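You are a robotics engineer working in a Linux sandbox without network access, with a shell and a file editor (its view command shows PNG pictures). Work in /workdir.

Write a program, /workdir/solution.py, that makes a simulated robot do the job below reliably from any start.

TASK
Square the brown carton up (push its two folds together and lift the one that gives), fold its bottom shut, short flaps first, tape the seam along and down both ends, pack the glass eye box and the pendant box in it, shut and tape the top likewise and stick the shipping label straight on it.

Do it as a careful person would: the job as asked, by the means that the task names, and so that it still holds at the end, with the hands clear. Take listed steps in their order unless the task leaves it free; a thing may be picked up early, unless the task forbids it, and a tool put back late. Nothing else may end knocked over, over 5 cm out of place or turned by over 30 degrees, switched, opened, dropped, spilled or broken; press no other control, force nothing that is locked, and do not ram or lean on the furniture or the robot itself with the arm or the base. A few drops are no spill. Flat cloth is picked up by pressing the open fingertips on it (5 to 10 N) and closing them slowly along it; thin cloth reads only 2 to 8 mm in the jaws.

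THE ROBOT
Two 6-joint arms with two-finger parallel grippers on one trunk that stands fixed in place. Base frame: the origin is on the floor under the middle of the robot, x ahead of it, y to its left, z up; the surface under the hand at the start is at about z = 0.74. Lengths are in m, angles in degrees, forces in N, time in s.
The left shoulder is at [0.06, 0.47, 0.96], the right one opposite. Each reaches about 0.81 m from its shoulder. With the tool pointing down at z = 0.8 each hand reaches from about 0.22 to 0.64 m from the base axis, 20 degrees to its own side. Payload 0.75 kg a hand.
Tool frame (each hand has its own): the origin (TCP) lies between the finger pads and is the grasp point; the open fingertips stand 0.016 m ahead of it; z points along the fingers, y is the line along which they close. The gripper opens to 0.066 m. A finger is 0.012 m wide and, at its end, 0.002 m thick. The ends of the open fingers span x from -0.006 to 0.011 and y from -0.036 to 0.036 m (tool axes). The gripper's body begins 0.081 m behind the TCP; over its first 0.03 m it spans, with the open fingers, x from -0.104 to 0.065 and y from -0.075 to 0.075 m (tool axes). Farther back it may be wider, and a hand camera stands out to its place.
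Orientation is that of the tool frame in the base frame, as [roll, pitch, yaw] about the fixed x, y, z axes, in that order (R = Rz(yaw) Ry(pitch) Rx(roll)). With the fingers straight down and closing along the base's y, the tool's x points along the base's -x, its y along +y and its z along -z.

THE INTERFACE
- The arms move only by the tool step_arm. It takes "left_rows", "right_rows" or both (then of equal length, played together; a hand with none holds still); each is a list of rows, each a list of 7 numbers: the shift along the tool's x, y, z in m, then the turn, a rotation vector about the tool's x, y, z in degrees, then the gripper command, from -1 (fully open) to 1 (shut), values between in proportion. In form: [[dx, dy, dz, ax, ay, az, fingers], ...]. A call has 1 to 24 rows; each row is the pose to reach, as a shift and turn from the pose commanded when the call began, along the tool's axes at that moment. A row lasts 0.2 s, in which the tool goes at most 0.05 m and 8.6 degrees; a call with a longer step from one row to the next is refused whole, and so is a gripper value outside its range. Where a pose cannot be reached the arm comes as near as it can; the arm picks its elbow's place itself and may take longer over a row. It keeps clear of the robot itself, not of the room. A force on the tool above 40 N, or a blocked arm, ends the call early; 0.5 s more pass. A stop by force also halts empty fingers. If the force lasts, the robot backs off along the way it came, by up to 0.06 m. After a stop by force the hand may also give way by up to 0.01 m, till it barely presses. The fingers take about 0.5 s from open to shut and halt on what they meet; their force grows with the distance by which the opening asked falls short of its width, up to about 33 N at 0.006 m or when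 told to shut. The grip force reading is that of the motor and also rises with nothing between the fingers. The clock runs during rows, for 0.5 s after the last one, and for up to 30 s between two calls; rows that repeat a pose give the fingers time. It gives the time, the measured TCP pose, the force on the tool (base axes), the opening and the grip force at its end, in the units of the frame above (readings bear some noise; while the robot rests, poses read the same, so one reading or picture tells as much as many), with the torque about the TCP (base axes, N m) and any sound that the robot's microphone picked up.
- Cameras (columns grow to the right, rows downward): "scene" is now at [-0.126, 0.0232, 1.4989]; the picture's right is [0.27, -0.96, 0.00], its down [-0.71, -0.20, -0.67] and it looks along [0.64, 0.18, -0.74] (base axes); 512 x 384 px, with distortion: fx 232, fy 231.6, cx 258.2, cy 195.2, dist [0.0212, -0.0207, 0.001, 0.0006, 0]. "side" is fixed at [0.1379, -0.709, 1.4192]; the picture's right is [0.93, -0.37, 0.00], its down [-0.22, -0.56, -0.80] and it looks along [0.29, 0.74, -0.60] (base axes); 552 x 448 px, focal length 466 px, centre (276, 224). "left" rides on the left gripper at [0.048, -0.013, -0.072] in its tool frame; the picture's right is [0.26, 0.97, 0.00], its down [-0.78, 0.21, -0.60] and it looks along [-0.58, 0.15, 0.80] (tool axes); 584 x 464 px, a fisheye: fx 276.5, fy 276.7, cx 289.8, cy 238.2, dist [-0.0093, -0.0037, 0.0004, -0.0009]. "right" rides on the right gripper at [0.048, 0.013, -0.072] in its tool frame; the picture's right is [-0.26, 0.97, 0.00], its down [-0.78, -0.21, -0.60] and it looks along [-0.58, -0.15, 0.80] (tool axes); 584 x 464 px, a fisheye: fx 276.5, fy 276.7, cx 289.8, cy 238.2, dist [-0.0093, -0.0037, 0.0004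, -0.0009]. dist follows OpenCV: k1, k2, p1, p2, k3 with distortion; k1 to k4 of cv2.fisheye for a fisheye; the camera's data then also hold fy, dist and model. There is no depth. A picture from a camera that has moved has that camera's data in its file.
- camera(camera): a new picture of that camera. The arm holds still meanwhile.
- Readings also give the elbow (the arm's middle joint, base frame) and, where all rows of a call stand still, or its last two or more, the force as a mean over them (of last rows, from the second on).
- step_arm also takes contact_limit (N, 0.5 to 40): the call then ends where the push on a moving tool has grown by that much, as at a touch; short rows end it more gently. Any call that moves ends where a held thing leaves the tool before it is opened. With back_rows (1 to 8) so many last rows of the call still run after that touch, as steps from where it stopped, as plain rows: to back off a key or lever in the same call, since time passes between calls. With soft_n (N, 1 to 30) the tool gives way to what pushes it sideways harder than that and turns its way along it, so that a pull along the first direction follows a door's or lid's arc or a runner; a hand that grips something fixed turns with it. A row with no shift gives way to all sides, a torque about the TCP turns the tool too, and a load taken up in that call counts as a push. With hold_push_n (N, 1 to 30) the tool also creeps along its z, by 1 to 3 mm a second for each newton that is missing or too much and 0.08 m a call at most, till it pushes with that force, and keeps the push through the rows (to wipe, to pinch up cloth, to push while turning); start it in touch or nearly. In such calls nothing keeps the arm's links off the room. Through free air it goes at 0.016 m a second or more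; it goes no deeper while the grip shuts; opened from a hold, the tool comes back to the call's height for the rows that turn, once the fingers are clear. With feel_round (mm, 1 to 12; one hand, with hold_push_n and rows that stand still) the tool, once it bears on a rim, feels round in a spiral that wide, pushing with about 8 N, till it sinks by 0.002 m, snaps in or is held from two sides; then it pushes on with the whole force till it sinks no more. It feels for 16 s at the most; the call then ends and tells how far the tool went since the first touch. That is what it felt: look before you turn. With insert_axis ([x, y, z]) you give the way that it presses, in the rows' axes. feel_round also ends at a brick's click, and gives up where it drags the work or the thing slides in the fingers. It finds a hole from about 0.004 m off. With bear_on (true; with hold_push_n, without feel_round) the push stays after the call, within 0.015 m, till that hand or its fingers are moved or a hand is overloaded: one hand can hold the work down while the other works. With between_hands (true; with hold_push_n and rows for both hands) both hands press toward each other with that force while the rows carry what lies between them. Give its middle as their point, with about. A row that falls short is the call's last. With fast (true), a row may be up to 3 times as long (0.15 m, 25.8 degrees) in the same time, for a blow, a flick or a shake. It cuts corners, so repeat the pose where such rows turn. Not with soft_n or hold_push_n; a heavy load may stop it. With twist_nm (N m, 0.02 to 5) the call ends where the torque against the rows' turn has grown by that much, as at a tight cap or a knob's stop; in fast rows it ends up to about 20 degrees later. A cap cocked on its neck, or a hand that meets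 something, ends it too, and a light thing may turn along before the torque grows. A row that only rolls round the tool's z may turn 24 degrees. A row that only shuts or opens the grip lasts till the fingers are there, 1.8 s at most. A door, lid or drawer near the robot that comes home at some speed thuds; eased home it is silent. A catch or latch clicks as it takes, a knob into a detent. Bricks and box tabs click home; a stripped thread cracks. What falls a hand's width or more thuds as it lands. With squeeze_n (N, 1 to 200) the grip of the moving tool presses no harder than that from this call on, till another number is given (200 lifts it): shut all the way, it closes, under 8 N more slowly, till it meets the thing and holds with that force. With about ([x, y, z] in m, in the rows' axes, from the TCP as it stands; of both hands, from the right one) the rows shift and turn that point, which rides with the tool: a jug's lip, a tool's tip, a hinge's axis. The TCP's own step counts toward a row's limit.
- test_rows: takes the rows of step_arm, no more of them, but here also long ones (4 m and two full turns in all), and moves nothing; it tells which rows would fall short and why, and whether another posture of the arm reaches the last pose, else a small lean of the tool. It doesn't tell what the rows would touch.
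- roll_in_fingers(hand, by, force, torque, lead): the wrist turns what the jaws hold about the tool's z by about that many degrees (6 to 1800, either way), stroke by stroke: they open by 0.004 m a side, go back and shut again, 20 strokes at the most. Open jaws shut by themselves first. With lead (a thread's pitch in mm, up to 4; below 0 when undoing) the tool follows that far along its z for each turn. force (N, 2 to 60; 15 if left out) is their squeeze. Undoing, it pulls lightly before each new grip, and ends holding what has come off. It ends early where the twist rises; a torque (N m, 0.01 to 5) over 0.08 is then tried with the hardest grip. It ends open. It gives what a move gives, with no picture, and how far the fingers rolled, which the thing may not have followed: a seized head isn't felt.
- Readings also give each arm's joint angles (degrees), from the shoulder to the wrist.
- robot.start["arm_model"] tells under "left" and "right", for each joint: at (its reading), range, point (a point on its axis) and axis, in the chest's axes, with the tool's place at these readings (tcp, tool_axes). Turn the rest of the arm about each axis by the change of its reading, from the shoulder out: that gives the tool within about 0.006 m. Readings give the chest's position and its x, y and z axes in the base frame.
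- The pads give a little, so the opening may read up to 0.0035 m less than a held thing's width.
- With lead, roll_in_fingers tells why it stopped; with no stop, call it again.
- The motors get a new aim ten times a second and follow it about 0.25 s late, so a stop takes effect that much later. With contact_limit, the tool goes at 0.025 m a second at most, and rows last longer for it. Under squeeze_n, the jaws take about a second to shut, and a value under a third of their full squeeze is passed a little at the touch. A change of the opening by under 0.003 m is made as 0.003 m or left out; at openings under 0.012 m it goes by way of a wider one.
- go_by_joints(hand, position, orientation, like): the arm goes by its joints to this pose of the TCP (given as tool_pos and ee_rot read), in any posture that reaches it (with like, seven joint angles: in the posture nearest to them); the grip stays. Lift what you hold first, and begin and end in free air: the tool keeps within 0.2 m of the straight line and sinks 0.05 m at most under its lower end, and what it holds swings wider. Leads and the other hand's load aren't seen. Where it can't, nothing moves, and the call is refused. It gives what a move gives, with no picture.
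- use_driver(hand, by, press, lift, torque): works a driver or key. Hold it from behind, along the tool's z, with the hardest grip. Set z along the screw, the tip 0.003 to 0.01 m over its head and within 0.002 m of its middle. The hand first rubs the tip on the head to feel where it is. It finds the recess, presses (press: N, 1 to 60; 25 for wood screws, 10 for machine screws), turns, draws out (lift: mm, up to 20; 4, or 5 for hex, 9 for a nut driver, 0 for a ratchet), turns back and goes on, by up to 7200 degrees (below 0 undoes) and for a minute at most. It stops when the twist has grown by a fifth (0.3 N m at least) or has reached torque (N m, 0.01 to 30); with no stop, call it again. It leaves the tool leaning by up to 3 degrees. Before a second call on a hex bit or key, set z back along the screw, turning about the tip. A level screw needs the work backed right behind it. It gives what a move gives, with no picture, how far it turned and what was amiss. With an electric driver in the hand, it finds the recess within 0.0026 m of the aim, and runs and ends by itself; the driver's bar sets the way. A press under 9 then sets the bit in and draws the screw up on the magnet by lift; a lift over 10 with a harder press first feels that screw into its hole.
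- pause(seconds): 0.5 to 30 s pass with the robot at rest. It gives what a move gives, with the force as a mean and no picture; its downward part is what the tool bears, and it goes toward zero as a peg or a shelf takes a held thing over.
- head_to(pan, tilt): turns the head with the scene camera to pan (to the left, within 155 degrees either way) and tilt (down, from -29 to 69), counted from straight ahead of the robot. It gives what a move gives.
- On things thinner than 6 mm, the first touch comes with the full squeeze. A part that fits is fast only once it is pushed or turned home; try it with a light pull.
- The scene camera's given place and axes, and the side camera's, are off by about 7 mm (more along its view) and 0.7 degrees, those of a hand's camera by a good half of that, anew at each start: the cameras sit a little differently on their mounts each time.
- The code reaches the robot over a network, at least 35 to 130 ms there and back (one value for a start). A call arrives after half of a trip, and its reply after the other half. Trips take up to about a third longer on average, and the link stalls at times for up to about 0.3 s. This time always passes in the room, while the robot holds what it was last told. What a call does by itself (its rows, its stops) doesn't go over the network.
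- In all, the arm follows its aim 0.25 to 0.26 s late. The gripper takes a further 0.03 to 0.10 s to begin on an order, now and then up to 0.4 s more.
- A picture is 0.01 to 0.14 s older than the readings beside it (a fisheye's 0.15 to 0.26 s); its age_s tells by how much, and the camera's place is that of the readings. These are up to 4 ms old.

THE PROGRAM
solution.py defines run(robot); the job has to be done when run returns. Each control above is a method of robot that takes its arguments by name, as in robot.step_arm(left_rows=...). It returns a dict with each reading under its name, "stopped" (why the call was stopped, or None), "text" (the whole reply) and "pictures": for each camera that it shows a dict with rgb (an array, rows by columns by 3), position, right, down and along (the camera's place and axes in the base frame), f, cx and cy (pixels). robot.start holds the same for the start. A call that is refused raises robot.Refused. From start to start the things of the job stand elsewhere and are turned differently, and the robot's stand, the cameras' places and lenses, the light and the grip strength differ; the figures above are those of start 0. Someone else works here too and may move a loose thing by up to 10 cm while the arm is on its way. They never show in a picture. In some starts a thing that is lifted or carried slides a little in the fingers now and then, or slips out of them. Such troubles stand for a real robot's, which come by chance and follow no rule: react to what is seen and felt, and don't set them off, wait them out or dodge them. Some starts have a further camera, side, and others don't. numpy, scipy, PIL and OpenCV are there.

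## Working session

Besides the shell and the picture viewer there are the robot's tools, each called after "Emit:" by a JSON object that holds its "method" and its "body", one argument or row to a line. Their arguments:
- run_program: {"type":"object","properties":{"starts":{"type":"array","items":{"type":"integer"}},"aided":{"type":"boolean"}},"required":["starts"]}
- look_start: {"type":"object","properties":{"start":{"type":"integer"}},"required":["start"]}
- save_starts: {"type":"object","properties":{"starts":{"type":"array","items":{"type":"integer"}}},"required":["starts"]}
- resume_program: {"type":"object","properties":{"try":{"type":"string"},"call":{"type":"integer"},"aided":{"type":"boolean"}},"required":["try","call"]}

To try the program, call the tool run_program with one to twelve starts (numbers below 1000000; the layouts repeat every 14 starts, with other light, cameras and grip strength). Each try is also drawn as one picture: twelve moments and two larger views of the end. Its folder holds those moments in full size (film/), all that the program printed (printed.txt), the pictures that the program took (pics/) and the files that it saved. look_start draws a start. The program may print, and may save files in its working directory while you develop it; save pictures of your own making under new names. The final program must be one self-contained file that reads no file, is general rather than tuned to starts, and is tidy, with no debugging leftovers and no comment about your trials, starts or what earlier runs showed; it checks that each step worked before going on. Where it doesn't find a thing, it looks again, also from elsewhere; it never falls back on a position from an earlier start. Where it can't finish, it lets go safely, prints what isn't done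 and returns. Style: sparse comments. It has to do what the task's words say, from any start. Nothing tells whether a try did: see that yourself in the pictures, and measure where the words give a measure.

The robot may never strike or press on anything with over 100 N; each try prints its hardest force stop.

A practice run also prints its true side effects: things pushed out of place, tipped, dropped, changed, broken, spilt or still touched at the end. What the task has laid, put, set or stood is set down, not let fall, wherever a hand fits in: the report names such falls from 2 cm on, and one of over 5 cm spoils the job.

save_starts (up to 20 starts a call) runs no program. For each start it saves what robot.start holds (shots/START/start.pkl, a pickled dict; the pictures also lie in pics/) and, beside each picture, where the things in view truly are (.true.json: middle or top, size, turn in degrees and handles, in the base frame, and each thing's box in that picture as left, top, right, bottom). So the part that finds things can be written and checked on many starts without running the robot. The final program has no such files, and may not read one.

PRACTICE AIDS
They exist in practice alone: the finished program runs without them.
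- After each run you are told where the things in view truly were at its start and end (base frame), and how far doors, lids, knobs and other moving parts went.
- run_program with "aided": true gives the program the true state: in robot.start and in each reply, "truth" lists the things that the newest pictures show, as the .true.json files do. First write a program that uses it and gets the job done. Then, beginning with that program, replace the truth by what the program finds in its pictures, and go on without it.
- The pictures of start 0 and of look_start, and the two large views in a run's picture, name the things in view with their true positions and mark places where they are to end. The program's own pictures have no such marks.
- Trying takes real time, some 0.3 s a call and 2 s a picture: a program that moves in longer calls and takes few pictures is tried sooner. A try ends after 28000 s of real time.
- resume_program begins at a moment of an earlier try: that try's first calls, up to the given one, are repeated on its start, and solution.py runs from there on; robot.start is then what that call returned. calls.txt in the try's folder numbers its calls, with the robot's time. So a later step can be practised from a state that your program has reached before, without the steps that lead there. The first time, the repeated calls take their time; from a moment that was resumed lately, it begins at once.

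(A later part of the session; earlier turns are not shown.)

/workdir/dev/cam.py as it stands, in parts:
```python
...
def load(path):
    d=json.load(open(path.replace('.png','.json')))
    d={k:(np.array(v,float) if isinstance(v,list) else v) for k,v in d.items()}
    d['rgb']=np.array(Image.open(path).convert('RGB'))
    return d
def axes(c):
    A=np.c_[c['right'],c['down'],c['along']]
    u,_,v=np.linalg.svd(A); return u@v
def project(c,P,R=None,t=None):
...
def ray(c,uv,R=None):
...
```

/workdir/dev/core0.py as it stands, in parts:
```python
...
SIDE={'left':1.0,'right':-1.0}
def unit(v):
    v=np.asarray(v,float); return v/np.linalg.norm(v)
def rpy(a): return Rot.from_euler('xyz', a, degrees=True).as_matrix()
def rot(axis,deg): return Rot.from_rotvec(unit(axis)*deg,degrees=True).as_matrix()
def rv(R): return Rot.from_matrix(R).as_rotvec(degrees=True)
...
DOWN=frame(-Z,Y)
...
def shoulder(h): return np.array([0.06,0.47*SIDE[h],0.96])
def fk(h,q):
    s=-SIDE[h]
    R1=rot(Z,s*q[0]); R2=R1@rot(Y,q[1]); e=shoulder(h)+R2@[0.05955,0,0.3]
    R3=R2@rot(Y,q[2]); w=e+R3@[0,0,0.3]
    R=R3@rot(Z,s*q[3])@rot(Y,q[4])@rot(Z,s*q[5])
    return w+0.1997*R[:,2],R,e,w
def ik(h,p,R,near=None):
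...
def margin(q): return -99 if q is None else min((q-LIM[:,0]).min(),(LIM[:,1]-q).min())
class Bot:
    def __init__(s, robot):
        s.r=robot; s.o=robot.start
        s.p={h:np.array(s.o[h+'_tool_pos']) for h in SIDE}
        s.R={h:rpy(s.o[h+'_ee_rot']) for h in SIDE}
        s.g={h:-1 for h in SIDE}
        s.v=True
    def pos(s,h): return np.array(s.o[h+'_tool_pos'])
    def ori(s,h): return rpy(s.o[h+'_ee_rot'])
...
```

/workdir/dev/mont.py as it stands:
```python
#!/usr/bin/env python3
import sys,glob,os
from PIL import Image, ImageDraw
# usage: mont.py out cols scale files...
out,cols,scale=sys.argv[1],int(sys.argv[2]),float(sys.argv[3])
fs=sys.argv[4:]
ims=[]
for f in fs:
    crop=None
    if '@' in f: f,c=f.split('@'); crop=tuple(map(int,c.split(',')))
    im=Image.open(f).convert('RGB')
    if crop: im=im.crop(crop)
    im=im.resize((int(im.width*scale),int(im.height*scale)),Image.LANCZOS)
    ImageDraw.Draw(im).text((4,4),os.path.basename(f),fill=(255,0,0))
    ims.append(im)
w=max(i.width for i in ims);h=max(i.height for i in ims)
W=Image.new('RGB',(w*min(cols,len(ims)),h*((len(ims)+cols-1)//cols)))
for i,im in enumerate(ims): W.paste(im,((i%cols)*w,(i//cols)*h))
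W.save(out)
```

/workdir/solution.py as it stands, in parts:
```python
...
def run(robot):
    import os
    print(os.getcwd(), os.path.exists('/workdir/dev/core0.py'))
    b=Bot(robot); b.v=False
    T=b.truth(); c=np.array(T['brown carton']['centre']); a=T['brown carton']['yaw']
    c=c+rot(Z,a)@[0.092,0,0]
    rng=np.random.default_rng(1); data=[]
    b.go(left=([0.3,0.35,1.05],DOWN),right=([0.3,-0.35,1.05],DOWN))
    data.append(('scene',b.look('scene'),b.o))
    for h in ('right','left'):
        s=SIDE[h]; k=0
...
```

```bash
cd /workdir; head -3 runs/003_start0/printed.txt; ls runs/003_start0; cat > dev/fit0.py <<'EOF'
import sys; sys.path.insert(0,'/workdir/dev')
from cam import *
from core0 import *
from scipy.ndimage import map_coordinates, gaussian_filter1d
L,W,H,T,FL=0.21,0.184,0.086,0.0035,0.094
def panels(theta=90,bot=(0,0,0,0),top=(0,0,0,0)):
    # order front, left, back, right ; frame: x right->left, y front->back, z bottom->top, origin box centre when square
    d=np.array([-np.cos(np.radians(theta)),np.sin(np.radians(theta)),0])
    a=np.array([-L/2,-W/2,0]); b=np.array([L/2,-W/2,0])
    C=[a,b,b+W*d,a+W*d]; out=[]
    for i in range(4):
        p,q=C[i],C[(i+1)%4]; e=unit(q-p); n=np.cross(e,Z); ln=np.linalg.norm(q-p); m=(p+q)/2+n*T/2
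        out.append((m,np.c_[e,Z,n],np.array([ln/2,H/2,T/2])))
        for s,ang in((-1,bot[i]),(1,top[i])):
            u=s*Z*np.cos(np.radians(ang))-n*np.sin(np.radians(ang))
            h=m+s*Z*(H/2-(0.004 if i%2 else 0))
            out.append((h+u*FL/2,np.c_[e,u,np.cross(e,u)],np.array([ln/2-0.003,FL/2,T/2])))
    return out
def place(B,R,t): return [(R@c+t,R@A,h) for c,A,h in B]
def cast(B,o,d):
    best=np.full(len(d),np.inf); ident=np.full(len(d),-1)
    for i,(c,A,h) in enumerate(B):
        oo=(o-c)@A; dd=d@A; dd=np.where(np.abs(dd)<1e-9,1e-9,dd)
        t1=(-h-oo)/dd; t2=(h-oo)/dd; lo=np.minimum(t1,t2); hi=np.maximum(t1,t2).min(1); tn=lo.max(1)
        ok=(tn<hi)&(tn>0)&(tn<best); best[ok]=tn[ok]; ident[ok]=i
    return ident,best
def samples(B,step=0.01):
    out=[]
    for i,(c,A,h) in enumerate(B):
        for k in range(3):
            n=int(2*h[k]/step)
            if n<1: continue
            for s1 in(-1,1):
                for s2 in(-1,1):
                    for t in (np.arange(n)+0.5)/n*2-1:
                        l=np.zeros(3); l[k]=t; l[(k+1)%3]=s1; l[(k+2)%3]=s2
                        out.append((i,k,*l))
    return np.array(out)
def points(B,S):
    c=np.array([b[0] for b in B]);A=np.array([b[1] for b in B]);h=np.array([b[2] for b in B]); i=S[:,0].astype(int)
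    return c[i]+np.einsum('nij,nj->ni',A[i],h[i]*S[:,2:]), A[i,:,S[:,1].astype(int)]
def brown(rgb):
    f=cv2.GaussianBlur(rgb.astype(np.float32),(0,0),0.7)
    return (f[...,0]-f[...,2])/(f.sum(2)+20), f.mean(2)
def outline(c,R,t,B,S):
    P,D=points(B,S); uv=project(c,P,R,t); tg=project(c,P+D*1e-3,R,t)-uv; tg/=np.linalg.norm(tg,axis=1,keepdims=True)+1e-9
    n=np.c_[-tg[:,1],tg[:,0]]
    a,_=cast(B,t,ray(c,uv+0.3*n,R)); b,_=cast(B,t,ray(c,uv-0.3*n,R))
    n[a>=0]*=-1
    far,_=cast(B,t,ray(c,uv+6*n,R))
    h,w=c['rgb'].shape[:2]
    ok=((a<0)!=(b<0))&(far<0)&(uv[:,0]>3)&(uv[:,0]<w-4)&(uv[:,1]>3)&(uv[:,1]<h-4)
    return ok,uv,n
def measure(c,uv,n,rng):
    if 'br' not in c: c['br'],c['lum']=brown(c['rgb'])
    s=np.arange(-rng-4,rng+4.1,0.5); g=uv[:,None]+n[:,None]*s[None,:,None]
    f=map_coordinates(c['br'],[g[...,1],g[...,0]],order=1,mode='nearest'); l=map_coordinates(c['lum'],[g[...,1],g[...,0]],order=1,mode='nearest')
    d=-gaussian_filter1d(f,2,axis=1,order=1)*2
    from scipy.ndimage import minimum_filter1d
    d[minimum_filter1d(l,13,axis=1)<45]=0
    d[:,:8]=0;d[:,-8:]=0
    k=d.argmax(1); i=np.arange(len(k)); k=np.clip(k,1,len(s)-2)
    y0,y1,y2=d[i,k-1],d[i,k],d[i,k+1]
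    off=s[k]+0.5*np.clip(0.5*(y0-y2)/(y0-2*y1+y2-1e-9),-1,1)
    return off,(y1>0.02)&(y0>0)&(y2>0)
def flat_pose(T_):
    c=T_['brown carton']; ex=-rot(Z,c['yaw'])@X
    R=np.c_[ex,Z,np.cross(ex,Z)]
    return R,np.array([*c['centre'][:2],0.74+T+W/2])
def pnp(c,B,pivot,x=None,ranges=(40,30,20,12,8,5,3,3)):
    from scipy.optimize import least_squares
    S=samples(B); P,_=points(B,S); R0=axes(c); t0=c['position']
    def cam(x):
        Q=Rot.from_rotvec(x[:3],degrees=True).as_matrix(); return Q@R0, pivot+Q@(t0-pivot)+x[3:]/1000
    x=np.zeros(6) if x is None else x
    for r in ranges:
        ok,uv,n=outline(c,*cam(x),B,S); uv,n,Q=uv[ok],n[ok],P[ok]
        off,good=measure(c,uv,n,r); tgt=(uv+n*off[:,None])[good]; n=n[good]; Q=Q[good]
        f=lambda x:np.r_[((project(c,Q,*cam(x))-tgt)*n).sum(1),x[:3]/10,x[3:]/(3 if r>10 else 30)]
        sol=least_squares(f,x,loss='cauchy',f_scale=max(r/6,0.5)); x=sol.x
    res=f(x)[:-6]; cov=np.linalg.inv(sol.jac.T@sol.jac)
    return x,len(res),np.median(np.abs(res)),np.sqrt(np.diag(cov))*0.5,cam(x)
EOF
cat > tmp/a.py <<'EOF'
import sys; sys.path.insert(0,'/workdir/dev')
from fit0 import *
np.set_printoptions(precision=1,suppress=True,linewidth=200)
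allr={}
for s in (0,1,3):
    T_,data=pickle.load(open(f'/workdir/runs/003_start{s}/cal.pkl','rb'))
    B=place(panels(2),*flat_pose(T_)); res=[]
    for d in data:
        h,c,o=d[:3]
        pv=np.array(o[h+'_tool_pos']) if h!='scene' else c['position']
        x,n,r,sd,_=pnp(c,B,pv)
        if h=='scene': print(s,h,x,n,r.round(2)); continue
        R=rpy(o[h+'_ee_rot']); q=np.delete(o[h+'_joint angles'],2)
        res.append((h,q,x,sd,n,r))
        if s==0: print(h[0],q.round(0),'base',x,'tool',R.T@x[:3],R.T@x[3:],n,r.round(2),sd[3:].max().round(1))
    allr[s]=res
pickle.dump(allr,open('/workdir/tmp/cal_res.pkl','wb'))
EOF
python3 tmp/a.py
```

```text
/workdir/runs/003_start0 True
right [ 59.  19.  83.  -7.  58. 163.] [ 58.9  18.   83.6  -6.6  58.2 162.7] [-2.3 -3.3  1.9] [-0.   0.1  0.1]
right [60. 14. 92.  0. 73. 59.] [60.1 14.8 92.   0.1 73.  59.4] [ 1.7  1.  -4.3] [-0.2  0.2 -0.3]
cal.pkl
calls.txt
film
film.png
pics
printed.txt
solution.py
0 scene [ -0.1  -0.7   0.5  -6.6   4.  -11.7] 218 0.12
r [ 59.  18.  84.  -7.  58. 163.] base [ 4.8  1.7 -4.9 -9.2  1.1  1.7] tool [0.9 3.2 6.2] [ 0.1 -8.6 -3.8] 104 0.11 1.0
r [60. 15. 92.  0. 73. 59.] base [ 3.7 -0.1 -5.6 -4.8  4.6 -1.8] tool [-3.7 -0.2  5.6] [4.7 4.6 1.8] 95 0.09 0.8
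r [  23.   27.   83.    2.   56. -156.] base [ 3.9 -0.4 -6.  -1.7  6.6 -1.9] tool [2.7 1.1 6.5] [-2.4 -6.2  2.3] 132 0.17 0.7
r [ 49.   1. 120.  -8.  53. -12.] base [ 3.9 -0.7 -5.6 -1.8  9.8 -1.5] tool [-0.6 -3.1  6.1] [-8.2  5.8  1.3] 93 0.14 0.7
r [  70.   49.   44.  -32.   76. -164.] base [ 5.5  1.2 -3.1 -9.3  4.4 -2.7] tool [2.5 1.9 5.6] [ -0.9 -10.2  -2.9] 129 0.22 1.9
r [ 43. -12. 122.   4.  54. -48.] base [ 4.  -0.5 -5.4 -3.  11.7  0.6] tool [ 1.8 -3.2  5.7] [-11.5   3.4   1.7] 156 0.15 0.8
r [ 60.  41.  56.  -2.  81. 115.] base [ 3.5  0.1 -5.  -7.1  1.3 -0.6] tool [-1.8  2.7  5.1] [ 5.2 -5.   0.3] 94 0.19 0.5
r [ 35.   5. 116.   8.  58. -42.] base [ 2.5 -1.3 -6.2  0.2 11.1 -1.5] tool [ 1.1 -3.2  5.9] [-10.5   3.    2.6] 98 0.17 0.6
r [62. 11. 97. -2. 69. 53.] base [ 3.7  0.2 -4.9 -5.3  4.7 -1.9] tool [-3.3 -0.6  5.1] [4.6 5.4 1.8] 88 0.1 1.0
r [  27.   30.   75.    1.   75. -130.] base [ 3.  -0.3 -5.8 -0.4  9.4 -3.9] tool [ 3.  -0.8  5.8] [-4.  -8.5  4.1] 125 0.18 1.4
r [55. 18. 88.  6. 68. 61.] base [ 3.2  0.1 -5.6 -4.6  4.  -0.8] tool [-3.3 -0.3  5.5] [5.1 3.1 1.5] 136 0.12 0.7
r [ 35.   0. 118.   3.  49. -47.] base [ 3.2 -1.  -6.6  0.5 11.5  2. ] tool [ 1.7 -2.5  6.7] [-11.6   1.3  -0.1] 120 0.17 1.0
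r [ 10.  17. 120.  83.  72.  10.] base [-1.1  3.6 -5.2  2.   1.9 -5.1] tool [-2.6 -3.   5.1] [-4.7 -0.8  3.3] 110 0.21 0.9
r [ 40.  10. 109.   3.  58. -52.] base [ 3.1 -1.  -6.  -0.8 10.7 -0.5] tool [ 1.4 -3.1  5.9] [-10.6   0.8   1.2] 98 0.13 0.6
r [ 21.  22.  88.  12.  64. -93.] base [ 2.4 -0.7 -6.1  3.1 12.2  1.6] tool [ 2.6 -1.4  6. ] [-10.5  -7.    1.2] 136 0.23 0.8
r [ 19.  -8. 132.  59.  55.   9.] base [ 0.9  1.1 -6.2  2.5 -1.3 -3.2] tool [-2.5 -3.   5. ] [-3.7 -1.8  1.2] 146 0.13 0.9
l [63. 31. 71.  0. 72. 34.] base [-0.8  0.2 -1.9 -5.9 -0.5  0.7] tool [ 0.9 -0.1  1.8] [ 4.9 -3.2 -0.9] 78 0.1 0.8
l [54. 27. 95. 68. 25. 42.] base [-0.4 -1.7 -0.5 -0.1 -1.2  3.2] tool [ 0.9 -0.1  1.6] [ 2.2 -2.4 -1. ] 116 0.19 0.7
l [ 49.  31.  78.   0.  64. -40.] base [-1.2  0.4 -1.8 -1.1  1.5  2.3] tool [ 0.5 -1.3  1.6] [ 1.3 -0.9 -2.5] 88 0.16 0.8
l [ 43.  49.  43.  13.  76. -91.] base [-1.4  0.3 -2.5  2.8 -1.   3.1] tool [-0.2 -1.7  2.3] [ 0.5  3.4 -2.7] 153 0.23 0.9
l [  81.   42.   79.  -91.   46. -107.] base [ 1.8 -0.5  0.5 -0.4  1.2 -3.2] tool [ 0.4 -1.1  1.5] [-3.1  1.6  0.2] 109 0.12 0.7
l [ 70.  16. 114. -76.  38. -21.] base [ 1.3 -0.2 -0.3 -0.2  3.1  0.4] tool [0.6 0.3 1.2] [ 1.9 -2.2 -1.2] 107 0.09 0.7
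l [ 55.  41.  41. -15.  86. -95.] base [-0.2 -0.5 -2.4 -8.8 -1.4  4.2] tool [-1.1 -0.1  2.2] [-6.8 -2.2 -6.8] 143 0.2 3.3
l [ 61.  48.  37. -16.  86. -71.] base [-0.1  0.8 -2.4 -2.6 -0.8  1.4] tool [ 0.  -1.2  2.2] [-1.9 -1.  -2.1] 110 0.14 1.3
l [ 81.  37.  92. -84.  60. -22.] base [ 1.7  0.3  0.3 -0.8  3.  -1.7] tool [1.1 0.  1.3] [-0.1 -3.5 -0.6] 129 0.1 0.5
l [ 51.  26.  84. -12.  60. -69.] base [-0.6  0.9 -1.9  0.7  1.   1.9] tool [ 0.1 -1.4  1.6] [ 1.4  0.4 -1.7] 90 0.11 1.2
l [49. 31. 77. 48. 42. 67.] base [-0.8 -2.1 -1.3 -2.6 -1.9  5.2] tool [0.8 0.3 2.4] [ 5.5 -1.8 -1.9] 115 0.2 1.1
l [48. 24. 93. 58. 43. 41.] base [-1.  -1.8 -0.7 -1.3 -2.   4.5] tool [ 1.  -0.1  1.9] [ 3.8 -3.2 -1.3] 121 0.19 1.0
l [59. 30. 88. 37. 29. 93.] base [-0.7 -1.2 -1.  -1.3 -1.1  2. ] tool [0.6 0.5 1.5] [ 2.5  0.  -0.8] 118 0.22 0.7
l [ 72.  44.  43. -14.  54. 162.] base [ 0.5 -0.8 -1.6 -6.6 -0.8 -0.8] tool [-0.2  0.3  1.8] [ 1.5  6.4 -1.5] 144 0.2 0.9
l [ 60.  42.  53.  21.  41. 101.] base [-0.5 -1.6 -1.4 -4.8  0.5  2. ] tool [0.6 0.5 2. ] [ 3.8  2.6 -2.5] 107 0.17 1.7
l [ 77.  35.  74. -26.  39. 148.] base [ 0.6 -0.2 -1.1 -2.6 -0.6 -1.8] tool [-0.4  0.1  1.2] [1.7 2.6 0.6] 98 0.09 0.8
1 scene [-0.2 -0.9  0.3 -5.2 -0.7 -7.9] 220 0.16
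3 scene [  0.3  -1.    0.8 -16.5  -6.6   0.8] 220 0.14
```

```bash
cd /workdir; cat > tmp/b.py <<'EOF'
import sys; sys.path.insert(0,'/workdir/dev')
from fit0 import *
np.set_printoptions(precision=1,suppress=True,linewidth=200)
allr=pickle.load(open('/workdir/tmp/cal_res.pkl','rb'))
def jac(h,q):
    p,R,e,w=fk(h,q); J=np.zeros((6,6))
    for i in range(6):
        q2=q.copy(); q2[i]+=0.01; p2,R2,_,_=fk(h,q2); J[:3,i]=rv(R2@R.T)/0.01; J[3:,i]=(p2-p)*1000/0.01
    return J,p,R,e,w
def grav(h,q):
    def U(q):
        p,R,e,w=fk(h,q); s=shoulder(h)
        return 9.81*(0.8*(0.3*s[2]+0.7*e[2])+0.75*(e[2]+w[2])/2+0.75*(w[2]+0.09*R[2,2]-0.015*R[2,0]))
    return np.array([-(U(q+0.01*np.eye(6)[i])-U(q))/np.radians(0.01) for i in range(6)])
for model in ('j','jm','jmg','jmt','jmgt','jmgtb'):
  print('=====',model)
  for s,res in allr.items():
    for hand in ('right','left'):
        A=[];y=[];Wt=[]
        for h,q,x,sd,n,r in res:
            if h!=hand or r>0.4 or sd[3:].max()>2: continue
            J,p,R,e,w=jac(h,q); cols=[J]; pr=[5]*6
            if 'm' in model:
                c=R@[0.048,-0.013*SIDE[h],-0.072]
                M=np.zeros((6,6)); M[:3,:3]=R; M[3:,3:]=R
                for k in range(3): M[3:,k]=np.cross(R[:,k],-c)*np.radians(1)*1000
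                cols.append(M); pr+= [0.5]*3+[4]*3
            g=grav(h,q)
            if 'g' in model: cols.append((J*g)[:,[1,2,3,4]]); pr+=[1]*4
            if 'b' in model: cols.append((J*np.tanh(g/0.05))[:,[3,4,5]]); pr+=[1]*3
            if 't' in model: cols.append(np.r_[np.zeros((3,3)),np.eye(3)]); pr+=[10]*3
            A.append(np.hstack(cols)); y.append(x); Wt.append(np.array([1/0.3]*3+[1/1.0]*3))
        A=np.vstack(A);y=np.hstack(y);Wt=np.hstack(Wt)
        sol=np.linalg.lstsq(np.r_[A*Wt[:,None],np.diag(1/np.array(pr))],np.r_[y*Wt,np.zeros(len(pr))],rcond=None)[0]
        r=(A@sol-y).reshape(-1,6)
        print(s,hand[0],len(r),'rms',np.sqrt((r**2).mean(0)),'sol',sol)
EOF
python3 tmp/b.py
```

```text
===== j
0 r 16 rms [0.3 0.8 0.4 1.8 4.2 1.6] sol [ 0.3 -0.9  1.6  1.9 -3.3  5.1]
0 l 15 rms [0.3 0.4 0.3 2.3 1.3 1.3] sol [-0.1 -0.2  0.1  1.1 -0.  -2.5]
1 r 16 rms [0.4 0.6 0.3 2.6 3.1 0.9] sol [ 2.6  0.2 -0.5 -6.1 -0.  -0.9]
1 l 16 rms [ 0.7  4.4  0.9  8.   3.1 25.3] sol [-0.8 -0.8  1.8  2.8 -2.5  0.1]
3 r 14 rms [0.6 0.4 0.4 4.1 5.6 2. ] sol [-1.4 -0.4  0.3  3.1  0.1  0.8]
3 l 15 rms [0.2 0.3 0.3 2.3 3.2 1.7] sol [-0.1 -0.8  0.6  0.7 -0.5 -1.2]
===== jm
0 r 16 rms [0.4 0.6 0.3 1.9 2.  1.7] sol [ 0.2 -1.4  1.7  1.9 -2.9  5.   0.  -0.3  0.1 -3.1 -1.8  3.9]
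0 l 15 rms [0.3 0.5 0.2 1.4 1.  1.2] sol [-0.1  0.1 -0.1  1.3 -0.  -2.6  0.2 -0.2  0.   2.5  1.2 -1.4]
1 r 16 rms [0.3 0.5 0.3 1.8 2.4 1. ] sol [ 2.6  0.3 -0.6 -6.3  0.  -0.7 -0.  -0.4 -0.  -0.3  2.6 -0.1]
1 l 16 rms [ 1.6  4.1  0.5  8.1  5.9 21.8] sol [  0.1   2.5  -0.6   2.3  -2.5   0.9   0.1  -0.5   0.1   2.8  -9.2 -22.6]
3 r 14 rms [0.3 0.4 0.4 1.9 1.7 1.1] sol [-1.4 -0.8  0.6  3.5  0.2  0.6 -0.   0.3  0.1 -3.4 -6.4  1. ]
3 l 15 rms [0.3 0.3 0.3 1.4 1.6 1.1] sol [-0.  -0.1  0.1  0.5 -0.6 -1.1  0.2  0.1  0.   3.5 -2.1 -3.6]
===== jmg
0 r 16 rms [0.4 0.5 0.3 1.8 1.9 1.4] sol [ 0.3 -2.4  1.2  1.9 -3.   5.2 -0.1 -0.2  0.1 -3.4 -1.8  4.9  0.1  0.2  0.9  0. ]
0 l 15 rms [0.3 0.4 0.2 1.4 1.1 1.2] sol [-0.1 -0.3  0.3  1.2  0.  -2.5  0.2 -0.2  0.   2.2  1.3 -0.9  0.  -0.1  0.6 -0.3]
1 r 16 rms [0.4 0.5 0.3 1.7 2.4 1. ] sol [ 2.6  0.1  0.  -6.3  0.1 -0.7 -0.  -0.4 -0.  -0.5  2.6  0.7  0.  -0.2  0.5  0.7]
1 l 16 rms [ 1.5  3.9  0.7  8.4  6.4 21.3] sol [  0.4   5.4 -11.8   1.5  -2.8   1.1  -0.   -0.4   0.1   4.6  -9.6 -28.9  -0.3   3.3  -3.8  -4.8]
3 r 14 rms [0.3 0.4 0.3 1.9 1.7 1.1] sol [-1.4 -0.8  0.4  3.5  0.2  0.6 -0.   0.3  0.1 -3.5 -6.3  0.8 -0.   0.1  0.4 -0.8]
3 l 15 rms [0.3 0.3 0.2 1.4 1.7 1.1] sol [-0.  -0.2 -0.5  0.6 -0.6 -1.1  0.2  0.1  0.   3.5 -2.2 -3.6  0.   0.2  0.2 -0.4]
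===== jmt
0 r 16 rms [0.3 0.4 0.3 1.6 1.5 1.3] sol [-0.2 -0.6  0.1  1.8 -2.4  4.8  0.  -0.3  0.1 -3.4 -2.6  5.7 -7.4 -2.  -0.4]
0 l 15 rms [0.2 0.3 0.1 1.2 1.1 1.1] sol [-0.5  0.  -0.7  1.4  0.3 -3.  -0.  -0.3  0.   2.9  1.3 -2.7 -3.5 -0.6 -5. ]
1 r 16 rms [0.3 0.4 0.2 1.7 2.3 0.9] sol [ 1.7  0.2 -0.6 -6.2  0.3 -1.6  0.1 -0.3 -0.  -0.   1.4 -1.9 -5.1  5.4 -2.8]
1 l 16 rms [ 1.5  3.9  0.7  8.3  5.3 21.3] sol [  3.    0.3   0.1   1.8  -2.4   3.8   0.7  -1.3   0.1   3.9 -12.3 -20.9  25.4  15.  -16.9]
3 r 14 rms [0.2 0.4 0.2 1.8 1.3 1.1] sol [-0.9 -1.3  0.3  3.4  1.   1.2 -0.   0.2  0.1 -3.  -5.4 -2.6  3.3 -1.8 -9. ]
3 l 15 rms [0.2 0.2 0.2 1.4 1.3 1. ] sol [-0.6  0.1 -0.4  0.7 -0.5 -1.6  0.   0.1  0.   3.6 -1.6 -3.3 -5.8 -0.7 -1.7]
===== jmgt
0 r 16 rms [0.3 0.4 0.3 1.6 1.5 1.2] sol [-0.1 -1.4  0.9  1.8 -2.2  4.9  0.  -0.3  0.1 -3.4 -2.4  5.6  0.1 -0.2  0.2  0.7 -6.1 -1.8 -2.4]
0 l 15 rms [0.2 0.3 0.1 1.2 1.  1. ] sol [-0.5 -0.4  0.5  1.3  0.3 -2.9 -0.  -0.3  0.   2.7  1.5 -2.2  0.1 -0.4  0.1 -0.  -3.6 -0.4 -4.7]
1 r 16 rms [0.3 0.4 0.2 1.6 2.3 0.9] sol [ 1.7  0.2 -0.4 -6.2  0.3 -1.6  0.1 -0.4 -0.  -0.1  1.4 -1.3  0.  -0.1  0.3  0.5 -5.2  5.2 -2.5]
1 l 16 rms [ 1.3  3.8  0.7  8.8  5.6 20.7] sol [  3.6   1.9 -11.5   0.5  -3.1   4.5   0.6  -1.1   0.1   5.6 -13.2 -26.5  -0.2   3.5  -4.5  -3.   27.6  16.3 -18. ]
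3 r 14 rms [0.2 0.4 0.3 1.6 1.3 0.9] sol [ -0.8  -2.5   1.5   3.4   1.1   1.3  -0.1   0.2   0.1  -2.9  -5.1  -3.9   0.1  -0.2   0.2  -0.3   5.8  -1.  -11.8]
3 l 15 rms [0.2 0.2 0.2 1.4 1.3 1. ] sol [-0.6  0.2 -0.5  0.7 -0.5 -1.6  0.   0.1  0.   3.6 -1.5 -3.4 -0.  -0.  -0.1 -0.  -5.9 -0.6 -1.5]
===== jmgtb
0 r 16 rms [0.3 0.4 0.3 1.6 1.5 1.2] sol [ 0.  -1.4  1.2  1.8 -2.3  5.   0.  -0.3  0.1 -3.5 -2.3  5.6  0.1 -0.3 -0.3  0.7  0.1 -0.  -0.4 -5.6 -2.  -1.9]
0 l 15 rms [0.2 0.2 0.1 1.2 0.9 1. ] sol [-0.4 -0.1  0.5  1.3  0.3 -2.8 -0.  -0.3 -0.   2.6  1.4 -1.7  0.  -0.4 -0.1  0.9  0.  -0.3 -0.2 -3.6  0.4 -3.3]
1 r 16 rms [0.3 0.4 0.2 1.6 2.3 0.9] sol [ 1.7  0.3 -0.5 -6.2  0.3 -1.6  0.1 -0.3 -0.  -0.   1.4 -1.1 -0.  -0.1  0.8 -0.2 -0.1  0.2 -0.1 -5.5  4.9 -2.1]
1 l 16 rms [ 1.3  3.2  1.3  8.7  5.4 20.6] sol [  3.5   2.5 -11.    0.9  -3.1   5.    0.5  -1.1   0.1   5.5 -12.7 -25.2  -0.2   3.4  -1.4  -4.2  -0.7   0.3  -2.7  27.1  16.8 -16. ]
3 r 14 rms [0.2 0.4 0.2 1.5 1.2 0.9] sol [ -0.7  -2.4   1.3   3.4   0.9   1.3  -0.1   0.3   0.1  -2.8  -5.1  -3.8   0.1  -0.2   0.8  -0.6  -0.2   0.1  -0.2   5.6  -1.5 -10.9]
3 l 15 rms [0.2 0.2 0.1 1.4 1.3 1. ] sol [-0.6  0.4 -0.6  0.8 -0.5 -1.5  0.   0.1  0.   3.6 -1.5 -3.2 -0.   0.   0.1 -0.1 -0.1 -0.  -0.2 -6.  -0.3 -0.7]
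```

```bash
cd /workdir; cat > tmp/c.py <<'EOF'
import sys; sys.path.insert(0,'/workdir/dev')
from fit0 import *
np.set_printoptions(precision=1,suppress=True,linewidth=200)
allr=pickle.load(open('/workdir/tmp/cal_res.pkl','rb'))
def jac(h,q):
    p,R,e,w=fk(h,q); J=np.zeros((6,6))
    for i in range(6):
        q2=q.copy(); q2[i]+=0.01; p2,R2,_,_=fk(h,q2); J[:3,i]=rv(R2@R.T)/0.01; J[3:,i]=(p2-p)*1000/0.01
    return J,p,R,e,w
cal={}
for s,res in allr.items():
    for hand in ('right','left'):
        A=[];y=[]
        for h,q,x,sd,n,r in res:
            if h!=hand or r>0.4 or sd[3:].max()>2: continue
            J,p,R,e,w=jac(h,q); c=R@[0.048,-0.013*SIDE[h],-0.072]
            M=np.zeros((6,6)); M[:3,:3]=R; M[3:,3:]=R
            for k in range(3): M[3:,k]=np.cross(R[:,k],-c)*np.radians(1)*1000
            A.append(np.hstack([J,M,np.r_[np.zeros((3,3)),np.eye(3)]])); y.append(x)
        pr=np.array([5]*6+[0.4]*3+[4]*3+[10]*3)
        A=np.array(A);y=np.array(y);w=np.ones(len(y)); Wt=np.array([1/0.3]*3+[1/1.3]*3)
        for it in range(15):
            WW=w[:,None]*Wt
            sol=np.linalg.lstsq(np.r_[(A*WW[...,None]).reshape(-1,15),np.diag(1/pr)],np.r_[(y*WW).ravel(),np.zeros(15)],rcond=None)[0]
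            r=(A@sol-y); w=1/np.sqrt(1+((r*Wt)**2).mean(1)/2)
        print(s,hand,sol,w.min())
        cal.setdefault(s,{})[hand]=sol
pickle.dump(cal,open('/workdir/dev/cal.pkl','wb'))
EOF
python3 tmp/c.py
cat > dev/core1.py <<'EOF'
LOG=open('log.txt','w')
def log(*a): print(*a,file=LOG,flush=True)
class Bot:
    def __init__(s, robot, cal, state=None):
        s.r=robot; s.o=robot.start; s.cal=cal; s.calls=0; s.T={}
        s.raw={h:(np.array(s.o[h+'_tool_pos']),rpy(s.o[h+'_ee_rot'])) for h in SIDE}
        s.p={h:s.pos(h) for h in SIDE}; s.R={h:s.ori(h) for h in SIDE}
        s.g={h:-1 for h in SIDE}
        if state: s.raw,s.p,s.R,s.g,s.calls,s.T=pickle.load(open(state,'rb'))
        s.upd(s.o)
    def upd(s,o):
        for t in o.get('truth',[]): s.T[t['name']]=t
    def save(s,name):
        pickle.dump((s.raw,s.p,s.R,s.g,s.calls,s.T),open(name+'.pkl','wb')); log('SAVED',name,'call',s.calls)
    def err(s,h,q):
        c=s.cal[h]; p0,R0,_,_=fk(h,q); p1,R1,_,_=fk(h,q+c[:6]); return p1-p0+c[12:]/1000,R1@R0.T
    def pos(s,h): return np.array(s.o[h+'_tool_pos'])+s.err(h,s.q(h))[0]
    def ori(s,h): return s.err(h,s.q(h))[1]@rpy(s.o[h+'_ee_rot'])
    def F(s,h): return np.array(s.o[h+'_ft_force'])
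    def q(s,h): return np.delete(s.o[h+'_joint angles'],2)
    def toraw(s,h,p,R,near):
        c=s.cal[h]; q=ik(h,p-c[12:]/1000,R,near+c[:6])
        if q is None: raise RuntimeError(f'unreachable {h} {p}')
        q=q-c[:6]
        if margin(q)<0: raise RuntimeError(f'limit {h} {p} {q}')
        return (*fk(h,q)[:2],q)
    def play(s,paths,**kw):
        n=max(len(v) for v in paths.values())
        paths={h:list(v)+[v[-1]]*(n-len(v)) for h,v in paths.items()}
        raw={}
        for h,v in paths.items():
            q=s.q(h); raw[h]=[]
            for p,R,g in v:
                a,b,q=s.toraw(h,p,R,q); raw[h].append((a,b,g))
        for i in range(0,n,24):
            rows={h+'_rows':[[*(s.raw[h][1].T@(p-s.raw[h][0])),*rv(s.raw[h][1].T@R),g] for p,R,g in v[i:i+24]] for h,v in raw.items()}
            s.o=o=s.r.step_arm(**rows,**kw); s.calls+=1; s.upd(o)
            for h,v in paths.items():
                s.p[h],s.R[h],s.g[h]=v[i:i+24][-1]; s.raw[h]=raw[h][i:i+24][-1][:2]
                if o['stopped'] or (np.linalg.norm(s.p[h]-s.pos(h))>0.06):
                    log('SYNC',h,s.p[h],o['stopped'])
                    s.p[h],s.R[h]=s.pos(h),s.ori(h); s.raw[h]=(np.array(o[h+'_tool_pos']),rpy(o[h+'_ee_rot']))
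            extra=[l for l in o['text'].split('\n') if l.split(':')[0].split('_')[0] not in('left','right','clock','chest position','chest axes','head pan, tilt') and 'joints allow' not in l]
            for h in paths: log(s.calls,f"{o['clock']:.1f}",h[0],s.p[h].round(3),'e',((s.pos(h)-s.p[h])*1000).round(0),rv(s.ori(h)@s.R[h].T).round(0),'F',s.F(h).round(0),'w',round(o[h+'_width']*1000,1),*extra)
            if o['stopped']: return o['stopped']
    def line(s,h,p,R,g,n):
        p0,R0=s.p[h],s.R[h]; w=rv(R@R0.T)
        return [(p0+(p-p0)*i/n,Rot.from_rotvec(w*i/n,degrees=True).as_matrix()@R0,g) for i in range(1,n+1)]
    def go(s,step=0.04,turn=7,hold=0,kw={},**t):
        T={};n=1
        for h,a in t.items():
            a=tuple(a)+(None,)*(3-len(a))
            p=s.p[h] if a[0] is None else np.array(a[0],float); R=s.R[h] if a[1] is None else a[1]; g=s.g[h] if a[2] is None else a[2]
            T[h]=(p,R,g); n=max(n,int(np.ceil(max(np.linalg.norm(p-s.p[h])/step,np.linalg.norm(rv(R@s.R[h].T))/turn))))
        return s.play({h:s.line(h,*T[h],n)+[T[h]]*hold for h in T},**kw)
    def move(s,h,p=None,R=None,g=None,step=0.04,turn=7,hold=0,**kw):
        return s.go(step,turn,hold,kw,**{h:(p,R,g)})
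    def by(s,h,d,**kw): return s.move(h,s.p[h]+d,**kw)
    def reach(s,h,p,R=None,g=None,tol=0.002,**kw):
        p=np.array(p,float); s.move(h,p,R,g,**kw)
        for _ in range(4):
            e=p-s.pos(h)
            if np.linalg.norm(e)<tol: break
            s.by(h,e*0.8)
    def look(s,*cs):
        for c in cs:
            o=s.r.camera(camera=c); s.calls+=1; s.upd(o)
        return o['pictures'][c]
    def pause(s,t):
        s.o=s.r.pause(seconds=t); s.calls+=1; s.upd(s.o)
    def show(s,tag='',*names):
        T=s.T; c=T.get('brown carton')
        short=lambda n:''.join(w[0] if w!='back' else 'k' for w in n.split()[2:4])
        log('TRUTH',s.calls,tag,c and (c['centre'],c['yaw'],c['tilt']),' '.join(f"{short(n)}={T[n]['now']:.0f}" for n in sorted(T,key=lambda n:n.split()[3:4]) if 'now' in T[n]))
        for n in names: log('   ',T.get(n))
CAL=pickle.load(open('/workdir/dev/cal.pkl','rb'))
def tool(az,tilt,roll=0): return rot(Z,az)@rot(Y,-tilt)@DOWN@rot(Z,roll)
EOF
python3 - <<'EOF'
s=open('/workdir/dev/core0.py').read()
open('/workdir/dev/kin.py','w').write(s[:s.index('class Bot')])
EOF
cat > dev/e2.py <<'EOF'
def run(robot):
    b=Bot(robot,CAL[0]); b.show()
    yl,yr,x=0.077,-0.317,0.412
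    RL=tool(-90,30); RR=tool(90,20)
    def tip(p,R): return np.array(p)-R[:,2]*0.016
    b.go(left=(tip([x,yl+0.018,0.86],RL),RL,-0.2),right=(tip([x,yr-0.018,0.86],RR),RR,-0.2))
    for h,y,R in (('left',yl+0.018,RL),('right',yr-0.018,RR)):
        b.reach(h,tip([x,y,0.77],R))
        for k in range(4):
            b.by(h,[0,0,-0.012],step=0.006); log(b.pos(h)+b.ori(h)[:,2]*0.016)
        b.by(h,[0,0,0.012])
    b.look('side','left','right')
    b.save('down')
    b.by('left',[0,-0.014,0],step=0.005)
    for k in range(5):
        b.by('right',[0,0.008,0.002],step=0.004); b.show()
    b.look('side'); b.show()
    piv=np.array([x,-0.133,0.743])
    for th0 in (5,25,45,60):
        path=[(tip(piv+0.172*np.array([0,-np.cos(np.radians(t)),np.sin(np.radians(t))])+[0,0.006,0],RR),RR,-0.2) for t in np.linspace(th0,min(th0+20,70),8)]
        b.play({'right':path}); b.look('side'); b.show(th0)
    b.look('scene')
    b.save('up')
    b.by('right',[0,-0.06,0],step=0.01); b.look('side'); b.show('rel')
    b.pause(3); b.look('side'); b.show('rel')
EOF
cat > dev/mk.sh <<'EOF'
#!/bin/bash
cd /workdir/dev; cat kin.py core1.py $@ > ../solution.py
EOF
chmod +x dev/mk.sh; dev/mk.sh e2.py
```

```text
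0 right [-0.3 -0.7  0.3  1.8 -2.5  4.6  0.1 -0.2  0.  -3.8 -2.9  5.8 -8.6 -1.  -0.1] 0.471870907416067
0 left [-0.5  0.1 -0.7  1.3  0.2 -2.9 -0.  -0.3  0.   2.7  1.2 -2.3 -4.2 -0.6 -4.6] 0.7676542039261084
1 right [ 1.6  0.3 -0.7 -6.3  0.2 -1.7  0.1 -0.3 -0.  -0.6  1.2 -1.  -7.1  5.7 -1.6] 0.5090854942897487
1 left [-0.7  0.1 -0.2  3.1 -1.7 -0.6 -0.3 -0.5  0.  -0.1 -0.3 -4.8 -2.7  3.9  0.2] 0.033534730070374295
3 right [-0.9 -1.2  0.1  3.4  0.9  1.2 -0.   0.2  0.  -3.6 -5.1 -1.6  2.2 -2.9 -7.8] 0.4763251570776723
3 left [-0.6  0.2 -0.6  0.7 -0.5 -1.6  0.   0.1  0.   3.4 -1.6 -2.7 -6.2 -0.1 -1.1] 0.6718371618622052
```

Emit:
{"method": "run_program", "body": {
  "starts": [0],
  "aided": true
}}

```text
start 0: the program ran to its end; ended at 45 s after 42 calls; force stops 2, the hardest at 47 N; side effects: none; picture: runs/004_start0/film.png
truly, at the start (base frame, m): brown carton middle [0.412, -0.028, 0.742], turned -90.0 degrees; glass eye box middle [0.297, 0.156, 0.765], turned -52.0 degrees; brown carton inside top [0.375, -0.028, 0.836], turned -90.0 degrees; pendant box middle [0.402, 0.206, 0.76], turned 94.0 degrees; shipping label middle [0.51, 0.18, 0.815], turned -90.0 degrees; brown carton left bottom flap middle [0.326, -0.015, 0.749], turned to 0.0 degrees (shut 90.0, open 0.0); brown carton front bottom flap middle [0.322, -0.028, 0.742], turned to 0.0 degrees (shut 90.0, open 0.0); brown carton left wall middle [0.412, -0.015, 0.749], turned to 2.0 degrees (shut 90.0, open 0.0); brown carton back bottom flap middle [0.322, -0.212, 0.752], turned to 0.0 degrees (shut 90.0, open 0.0); brown carton back wall middle [0.412, -0.212, 0.752], turned to 178.0 degrees (shut 90.0, open 0.0); brown carton right bottom flap middle [0.326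, -0.225, 0.745], turned to -0.0 degrees (shut 90.0, open 0.0); brown carton left top flap middle [0.498, -0.015, 0.749], turned to 0.0 degrees (shut 90.0, open 0.0); brown carton front top flap middle [0.502, -0.028, 0.742], turned to 0.0 degrees (shut 90.0, open 0.0); brown carton right wall middle [0.412, -0.225, 0.745], turned to 2.0 degrees (shut 90.0, open 0.0); brown carton back top flap middle [0.502, -0.212, 0.752], turned to 0.0 degrees (shut 90.0, open 0.0); brown carton right top flap middle [0.498, -0.225, 0.745], turned to -0.0 degrees (shut 90.0, open 0.0)
truly, at the end (base frame, m): brown carton middle [0.411, -0.021, 0.742], turned -89.0 degrees; glass eye box middle [0.297, 0.156, 0.765], turned -52.0 degrees; brown carton inside top [0.374, -0.022, 0.836], turned -89.0 degrees; pendant box middle [0.402, 0.206, 0.76], turned 94.0 degrees; shipping label middle [0.51, 0.18, 0.815], turned -90.0 degrees; brown carton left wall middle [0.411, -0.009, 0.749], turned to 2.0 degrees (shut 90.0, open 0.0); brown carton left top flap middle [0.497, -0.008, 0.749], turned to 0.0 degrees (shut 90.0, open 0.0); brown carton front top flap middle [0.501, -0.02, 0.742], turned to 0.0 degrees (shut 90.0, open 0.0); brown carton left bottom flap middle [0.324, -0.01, 0.749], turned to 0.0 degrees (shut 90.0, open 0.0); brown carton front bottom flap middle [0.321, -0.022, 0.742], turned to 0.0 degrees (shut 90.0, open 0.0); label feeder middle [0.536, 0.18, 0.777], turned -90.0 degrees; brown carton back wall middle [0.413, -0.206, 0.752], turned to 178.0 degrees (shut 90.0, open 0.0); brown carton right wall middle [0.413, -0.219, 0.745], turned to 2.0 degrees (shut 90.0, open 0.0); brown carton back top flap middle [0.503, -0.205, 0.752], turned to 0.0 degrees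 (shut 90.0, open 0.0); brown carton back bottom flap middle [0.323, -0.207, 0.752], turned to 0.0 degrees (shut 90.0, open 0.0); brown carton right top flap middle [0.499, -0.218, 0.745], turned to -0.0 degrees (shut 90.0, open 0.0)
truly, parts that move: brown carton left bottom flap turns from 90 (shut) to 0 (open) degrees: 0 at the start, 0 to 0 on the way, 0 at the end; brown carton front bottom flap turns from 90 (shut) to 0 (open) degrees: 0 at the start, 0 to 0 on the way, 0 at the end; brown carton left wall turns from 90 (shut) to 0 (open) degrees: 2 at the start, 2 to 2 on the way, 2 at the end; brown carton back bottom flap turns from 90 (shut) to 0 (open) degrees: 0 at the start, 0 to 0 on the way, 0 at the end; brown carton back wall turns from 90 (shut) to 0 (open) degrees: 178 at the start, 178 to 178 on the way, 178 at the end; brown carton right bottom flap turns from 90 (shut) to 0 (open) degrees: -0 at the start, -0 to -0 on the way, -0 at the end; brown carton left top flap turns from 90 (shut) to 0 (open) degrees: 0 at the start, 0 to 0 on the way, 0 at the end; brown carton front top flap turns from 90 (shut) to 0 (open) degrees: 0 at the start, 0 to 0 on the way, 0 at the end
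```

```bash
cd /workdir; cat > dev/last.sh <<'EOF'
#!/bin/bash
ls -dt /workdir/runs/*/ | head -1
EOF
chmod +x dev/last.sh; cd $(dev/last.sh); pwd; cat log.txt; /workdir/dev/mont.py /workdir/tmp/m.png 3 1 $(ls pics/*.png | grep -v 000_)
```

```text
/workdir/runs/004_start0
TRUTH 0  ([0.412, -0.028, 0.742], -90.0, 0) lb=0 fb=0 kb=0 rb=-0 lt=0 ft=0 kt=0 rt=-0 lw=2 kw=178 rw=2
1 3.5 l [0.412 0.103 0.874] e [-2. -1.  0.] [ 0.  0. -0.] F [-4.  1.  0.] w 40.0
1 3.5 r [ 0.412 -0.34   0.875] e [1. 2. 4.] [ 1. -0. -0.] F [-1. -0.  1.] w 40.0
2 4.7 l [0.412 0.103 0.784] e [ 1. -4.  9.] [-1. -1. -1.] F [-1. -1.  5.] w 40.0
3 5.5 l [0.411 0.106 0.777] e [ 3. -9. 14.] [-1. -2. -1.] F [-2.  1. 11.] w 39.7
4 6.4 l [0.41  0.111 0.771] e [  4. -13.  20.] [-2. -3. -2.] F [-1. -1. 17.] w 39.7
5 7.2 l [0.408 0.115 0.766] e [  5. -17.  24.] [-2. -3. -2.] F [-0. -2. 20.] w 39.7
6 8.0 l [0.407 0.119 0.761] e [  7. -21.  29.] [-3. -4. -3.] F [ 0. -4. 24.] w 40.0
7 9.2 l [0.407 0.119 0.749] e [  8. -21.  41.] [-3. -5. -3.] F [-13.   6.  35.] w 38.6
[0.4153 0.089  0.7762]
SYNC left [0.407  0.1188 0.7366] stopped in row 3 (left hand): the force on the tool passed its limit at 40 N (the readings are from after the stop); the commanded pose is now the measured one
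8 10.4 l [0.415 0.096 0.789] e [0. 0. 0.] [0. 0. 0.] F [-2. -0.  4.] w 39.7 stops so far: 1, the hardest at 40 N stopped in row 3 (left hand): the force on the tool passed its limit at 40 N (the readings are from after the stop); the commanded pose is now the measured one
[0.4157 0.0868 0.7762]
9 11.6 l [0.415 0.096 0.777] e [ 2. -2. 11.] [-1. -1. -0.] F [-5.  4. 13.] w 39.7 stops so far: 1, the hardest at 40 N
[0.4174 0.0849 0.7757]
10 12.8 l [0.415 0.096 0.765] e [ 4. -6. 22.] [-1. -2. -1.] F [-8.  6. 20.] w 39.4 stops so far: 1, the hardest at 40 N
[0.4202 0.0805 0.7742]
11 13.6 l [0.415 0.096 0.777] e [ 3. -5. 10.] [-1. -2. -1.] F [-1. -2.  7.] w 40.2 stops so far: 1, the hardest at 40 N
12 14.8 r [ 0.412 -0.34   0.785] e [3. 3. 4.] [ 1. -1.  0.] F [1. 0. 2.] w 40.0 stops so far: 1, the hardest at 40 N
13 15.7 r [ 0.409 -0.343  0.782] e [3. 5. 4.] [ 1. -1.  0.] F [1. 0. 2.] w 40.0 stops so far: 1, the hardest at 40 N
14 16.5 r [ 0.409 -0.345  0.781] e [3. 6. 4.] [ 1. -1.  1.] F [ 2. -0.  2.] w 40.0 stops so far: 1, the hardest at 40 N
15 17.7 r [ 0.409 -0.345  0.769] e [3. 6. 6.] [ 1. -1.  0.] F [ 1. -0.  1.] w 40.0 stops so far: 1, the hardest at 40 N
[ 0.4119 -0.3336  0.7603]
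16 18.9 r [ 0.409 -0.345  0.757] e [2. 7. 5.] [ 1. -0.  0.] F [-1.  1.  1.] w 40.0 stops so far: 1, the hardest at 40 N
[ 0.4105 -0.3327  0.7469]
17 20.2 r [ 0.409 -0.345  0.745] e [ 3.  6. 16.] [ 1. -0. -0.] F [-14.  -7.  32.] w 41.0 stops so far: 1, the hardest at 40 N
[ 0.4118 -0.3333  0.7464]
SYNC right [ 0.4088 -0.3451  0.7331] stopped in row 3 (right hand): the force on the tool passed its limit at 47 N (the readings are from after the stop); the commanded pose is now the measured one
18 21.3 r [ 0.412 -0.339  0.761] e [0. 0. 0.] [0. 0. 0.] F [ 1. -1.  5.] w 40.8 stops so far: 2, the hardest at 47 N stopped in row 3 (right hand): the force on the tool passed its limit at 47 N (the readings are from after the stop); the commanded pose is now the measured one
[ 0.4123 -0.3332  0.7466]
19 22.1 r [ 0.412 -0.339  0.773] e [-1. -0. -5.] [-0.  0.  0.] F [ 1.  0. -4.] w 40.0 stops so far: 2, the hardest at 47 N
SAVED down call 22
23 23.7 l [0.415 0.082 0.777] e [ 4. -5. 12.] [-1. -2. -1.] F [-3.  2.  1.] w 40.0 stops so far: 2, the hardest at 47 N
24 25.0 r [ 0.412 -0.331  0.775] e [-3. -3. -6.] [-0.  1.  0.] F [ 1.  0. -2.] w 40.0 stops so far: 2, the hardest at 47 N
TRUTH 24  ([0.412, -0.028, 0.742], -90.0, 0) lb=0 fb=0 kb=0 rb=-0 lt=0 ft=0 kt=0 rt=-0 lw=2 kw=178 rw=2
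25 26.2 r [ 0.412 -0.323  0.777] e [-4. -2. -7.] [-1.  1.  0.] F [ 1. -0. -3.] w 40.0 stops so far: 2, the hardest at 47 N
TRUTH 25  ([0.412, -0.028, 0.742], -90.0, 0) lb=0 fb=0 kb=0 rb=-0 lt=0 ft=0 kt=0 rt=-0 lw=2 kw=178 rw=2
26 27.4 r [ 0.412 -0.315  0.779] e [-6. -3. -8.] [-0.  1.  0.] F [-1.  0. -2.] w 40.0 stops so far: 2, the hardest at 47 N
TRUTH 26  ([0.411, -0.024, 0.742], -90.0, 0) lb=0 fb=0 kb=0 rb=-0 lt=0 ft=0 kt=0 rt=-0 lw=2 kw=178 rw=2
27 28.6 r [ 0.412 -0.307  0.781] e [-5. -3. -7.] [-0.  1. -0.] F [-0. -0. -2.] w 40.0 stops so far: 2, the hardest at 47 N
TRUTH 27  ([0.411, -0.022, 0.742], -89.0, 0) lb=0 fb=0 kb=0 rb=-0 lt=0 ft=0 kt=0 rt=-0 lw=2 kw=178 rw=2
28 29.8 r [ 0.412 -0.299  0.783] e [-5. -3. -8.] [-0.  1.  0.] F [-1.  0. -2.] w 40.0 stops so far: 2, the hardest at 47 N
TRUTH 28  ([0.411, -0.021, 0.742], -89.0, 0) lb=0 fb=0 kb=0 rb=-0 lt=0 ft=0 kt=0 rt=-0 lw=2 kw=178 rw=2
TRUTH 29  ([0.411, -0.021, 0.742], -89.0, 0) lb=0 fb=0 kb=0 rb=-0 lt=0 ft=0 kt=0 rt=-0 lw=2 kw=178 rw=2
30 32.2 r [ 0.412 -0.288  0.831] e [-5. -4. -9.] [-1.  1.  0.] F [-0. -1. -2.] w 40.0 stops so far: 2, the hardest at 47 N
TRUTH 31 5 ([0.411, -0.021, 0.742], -89.0, 0) lb=0 fb=0 kb=0 rb=-0 lt=0 ft=0 kt=0 rt=-0 lw=2 kw=178 rw=2
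32 34.6 r [ 0.412 -0.254  0.88 ] e [ -4.  -4. -10.] [-1.  1. -0.] F [-0.  1. -2.] w 40.0 stops so far: 2, the hardest at 47 N
TRUTH 33 25 ([0.411, -0.021, 0.742], -89.0, 0) lb=0 fb=0 kb=0 rb=-0 lt=0 ft=0 kt=0 rt=-0 lw=2 kw=178 rw=2
34 36.9 r [ 0.412 -0.205  0.914] e [-3. -2. -8.] [-1.  0. -0.] F [-1. -1. -2.] w 40.0 stops so far: 2, the hardest at 47 N
TRUTH 35 45 ([0.411, -0.021, 0.742], -89.0, 0) lb=0 fb=0 kb=0 rb=-0 lt=0 ft=0 kt=0 rt=-0 lw=2 kw=178 rw=2
36 39.3 r [ 0.412 -0.191  0.92 ] e [-2. -3. -1.] [-0. -0. -0.] F [-4. -2. -1.] w 40.0 stops so far: 2, the hardest at 47 N
TRUTH 37 60 ([0.411, -0.021, 0.742], -89.0, 0) lb=0 fb=0 kb=0 rb=-0 lt=0 ft=0 kt=0 rt=-0 lw=2 kw=178 rw=2
SAVED up call 38
39 41.4 r [ 0.412 -0.251  0.92 ] e [ 0.  0. -8.] [-1.  0.  0.] F [ 4.  2. -1.] w 40.0 stops so far: 2, the hardest at 47 N
TRUTH 40 rel ([0.411, -0.021, 0.742], -89.0, 0) lb=0 fb=0 kb=0 rb=-0 lt=0 ft=0 kt=0 rt=-0 lw=2 kw=178 rw=2
TRUTH 42 rel ([0.411, -0.021, 0.742], -89.0, 0) lb=0 fb=0 kb=0 rb=-0 lt=0 ft=0 kt=0 rt=-0 lw=2 kw=178 rw=2
```

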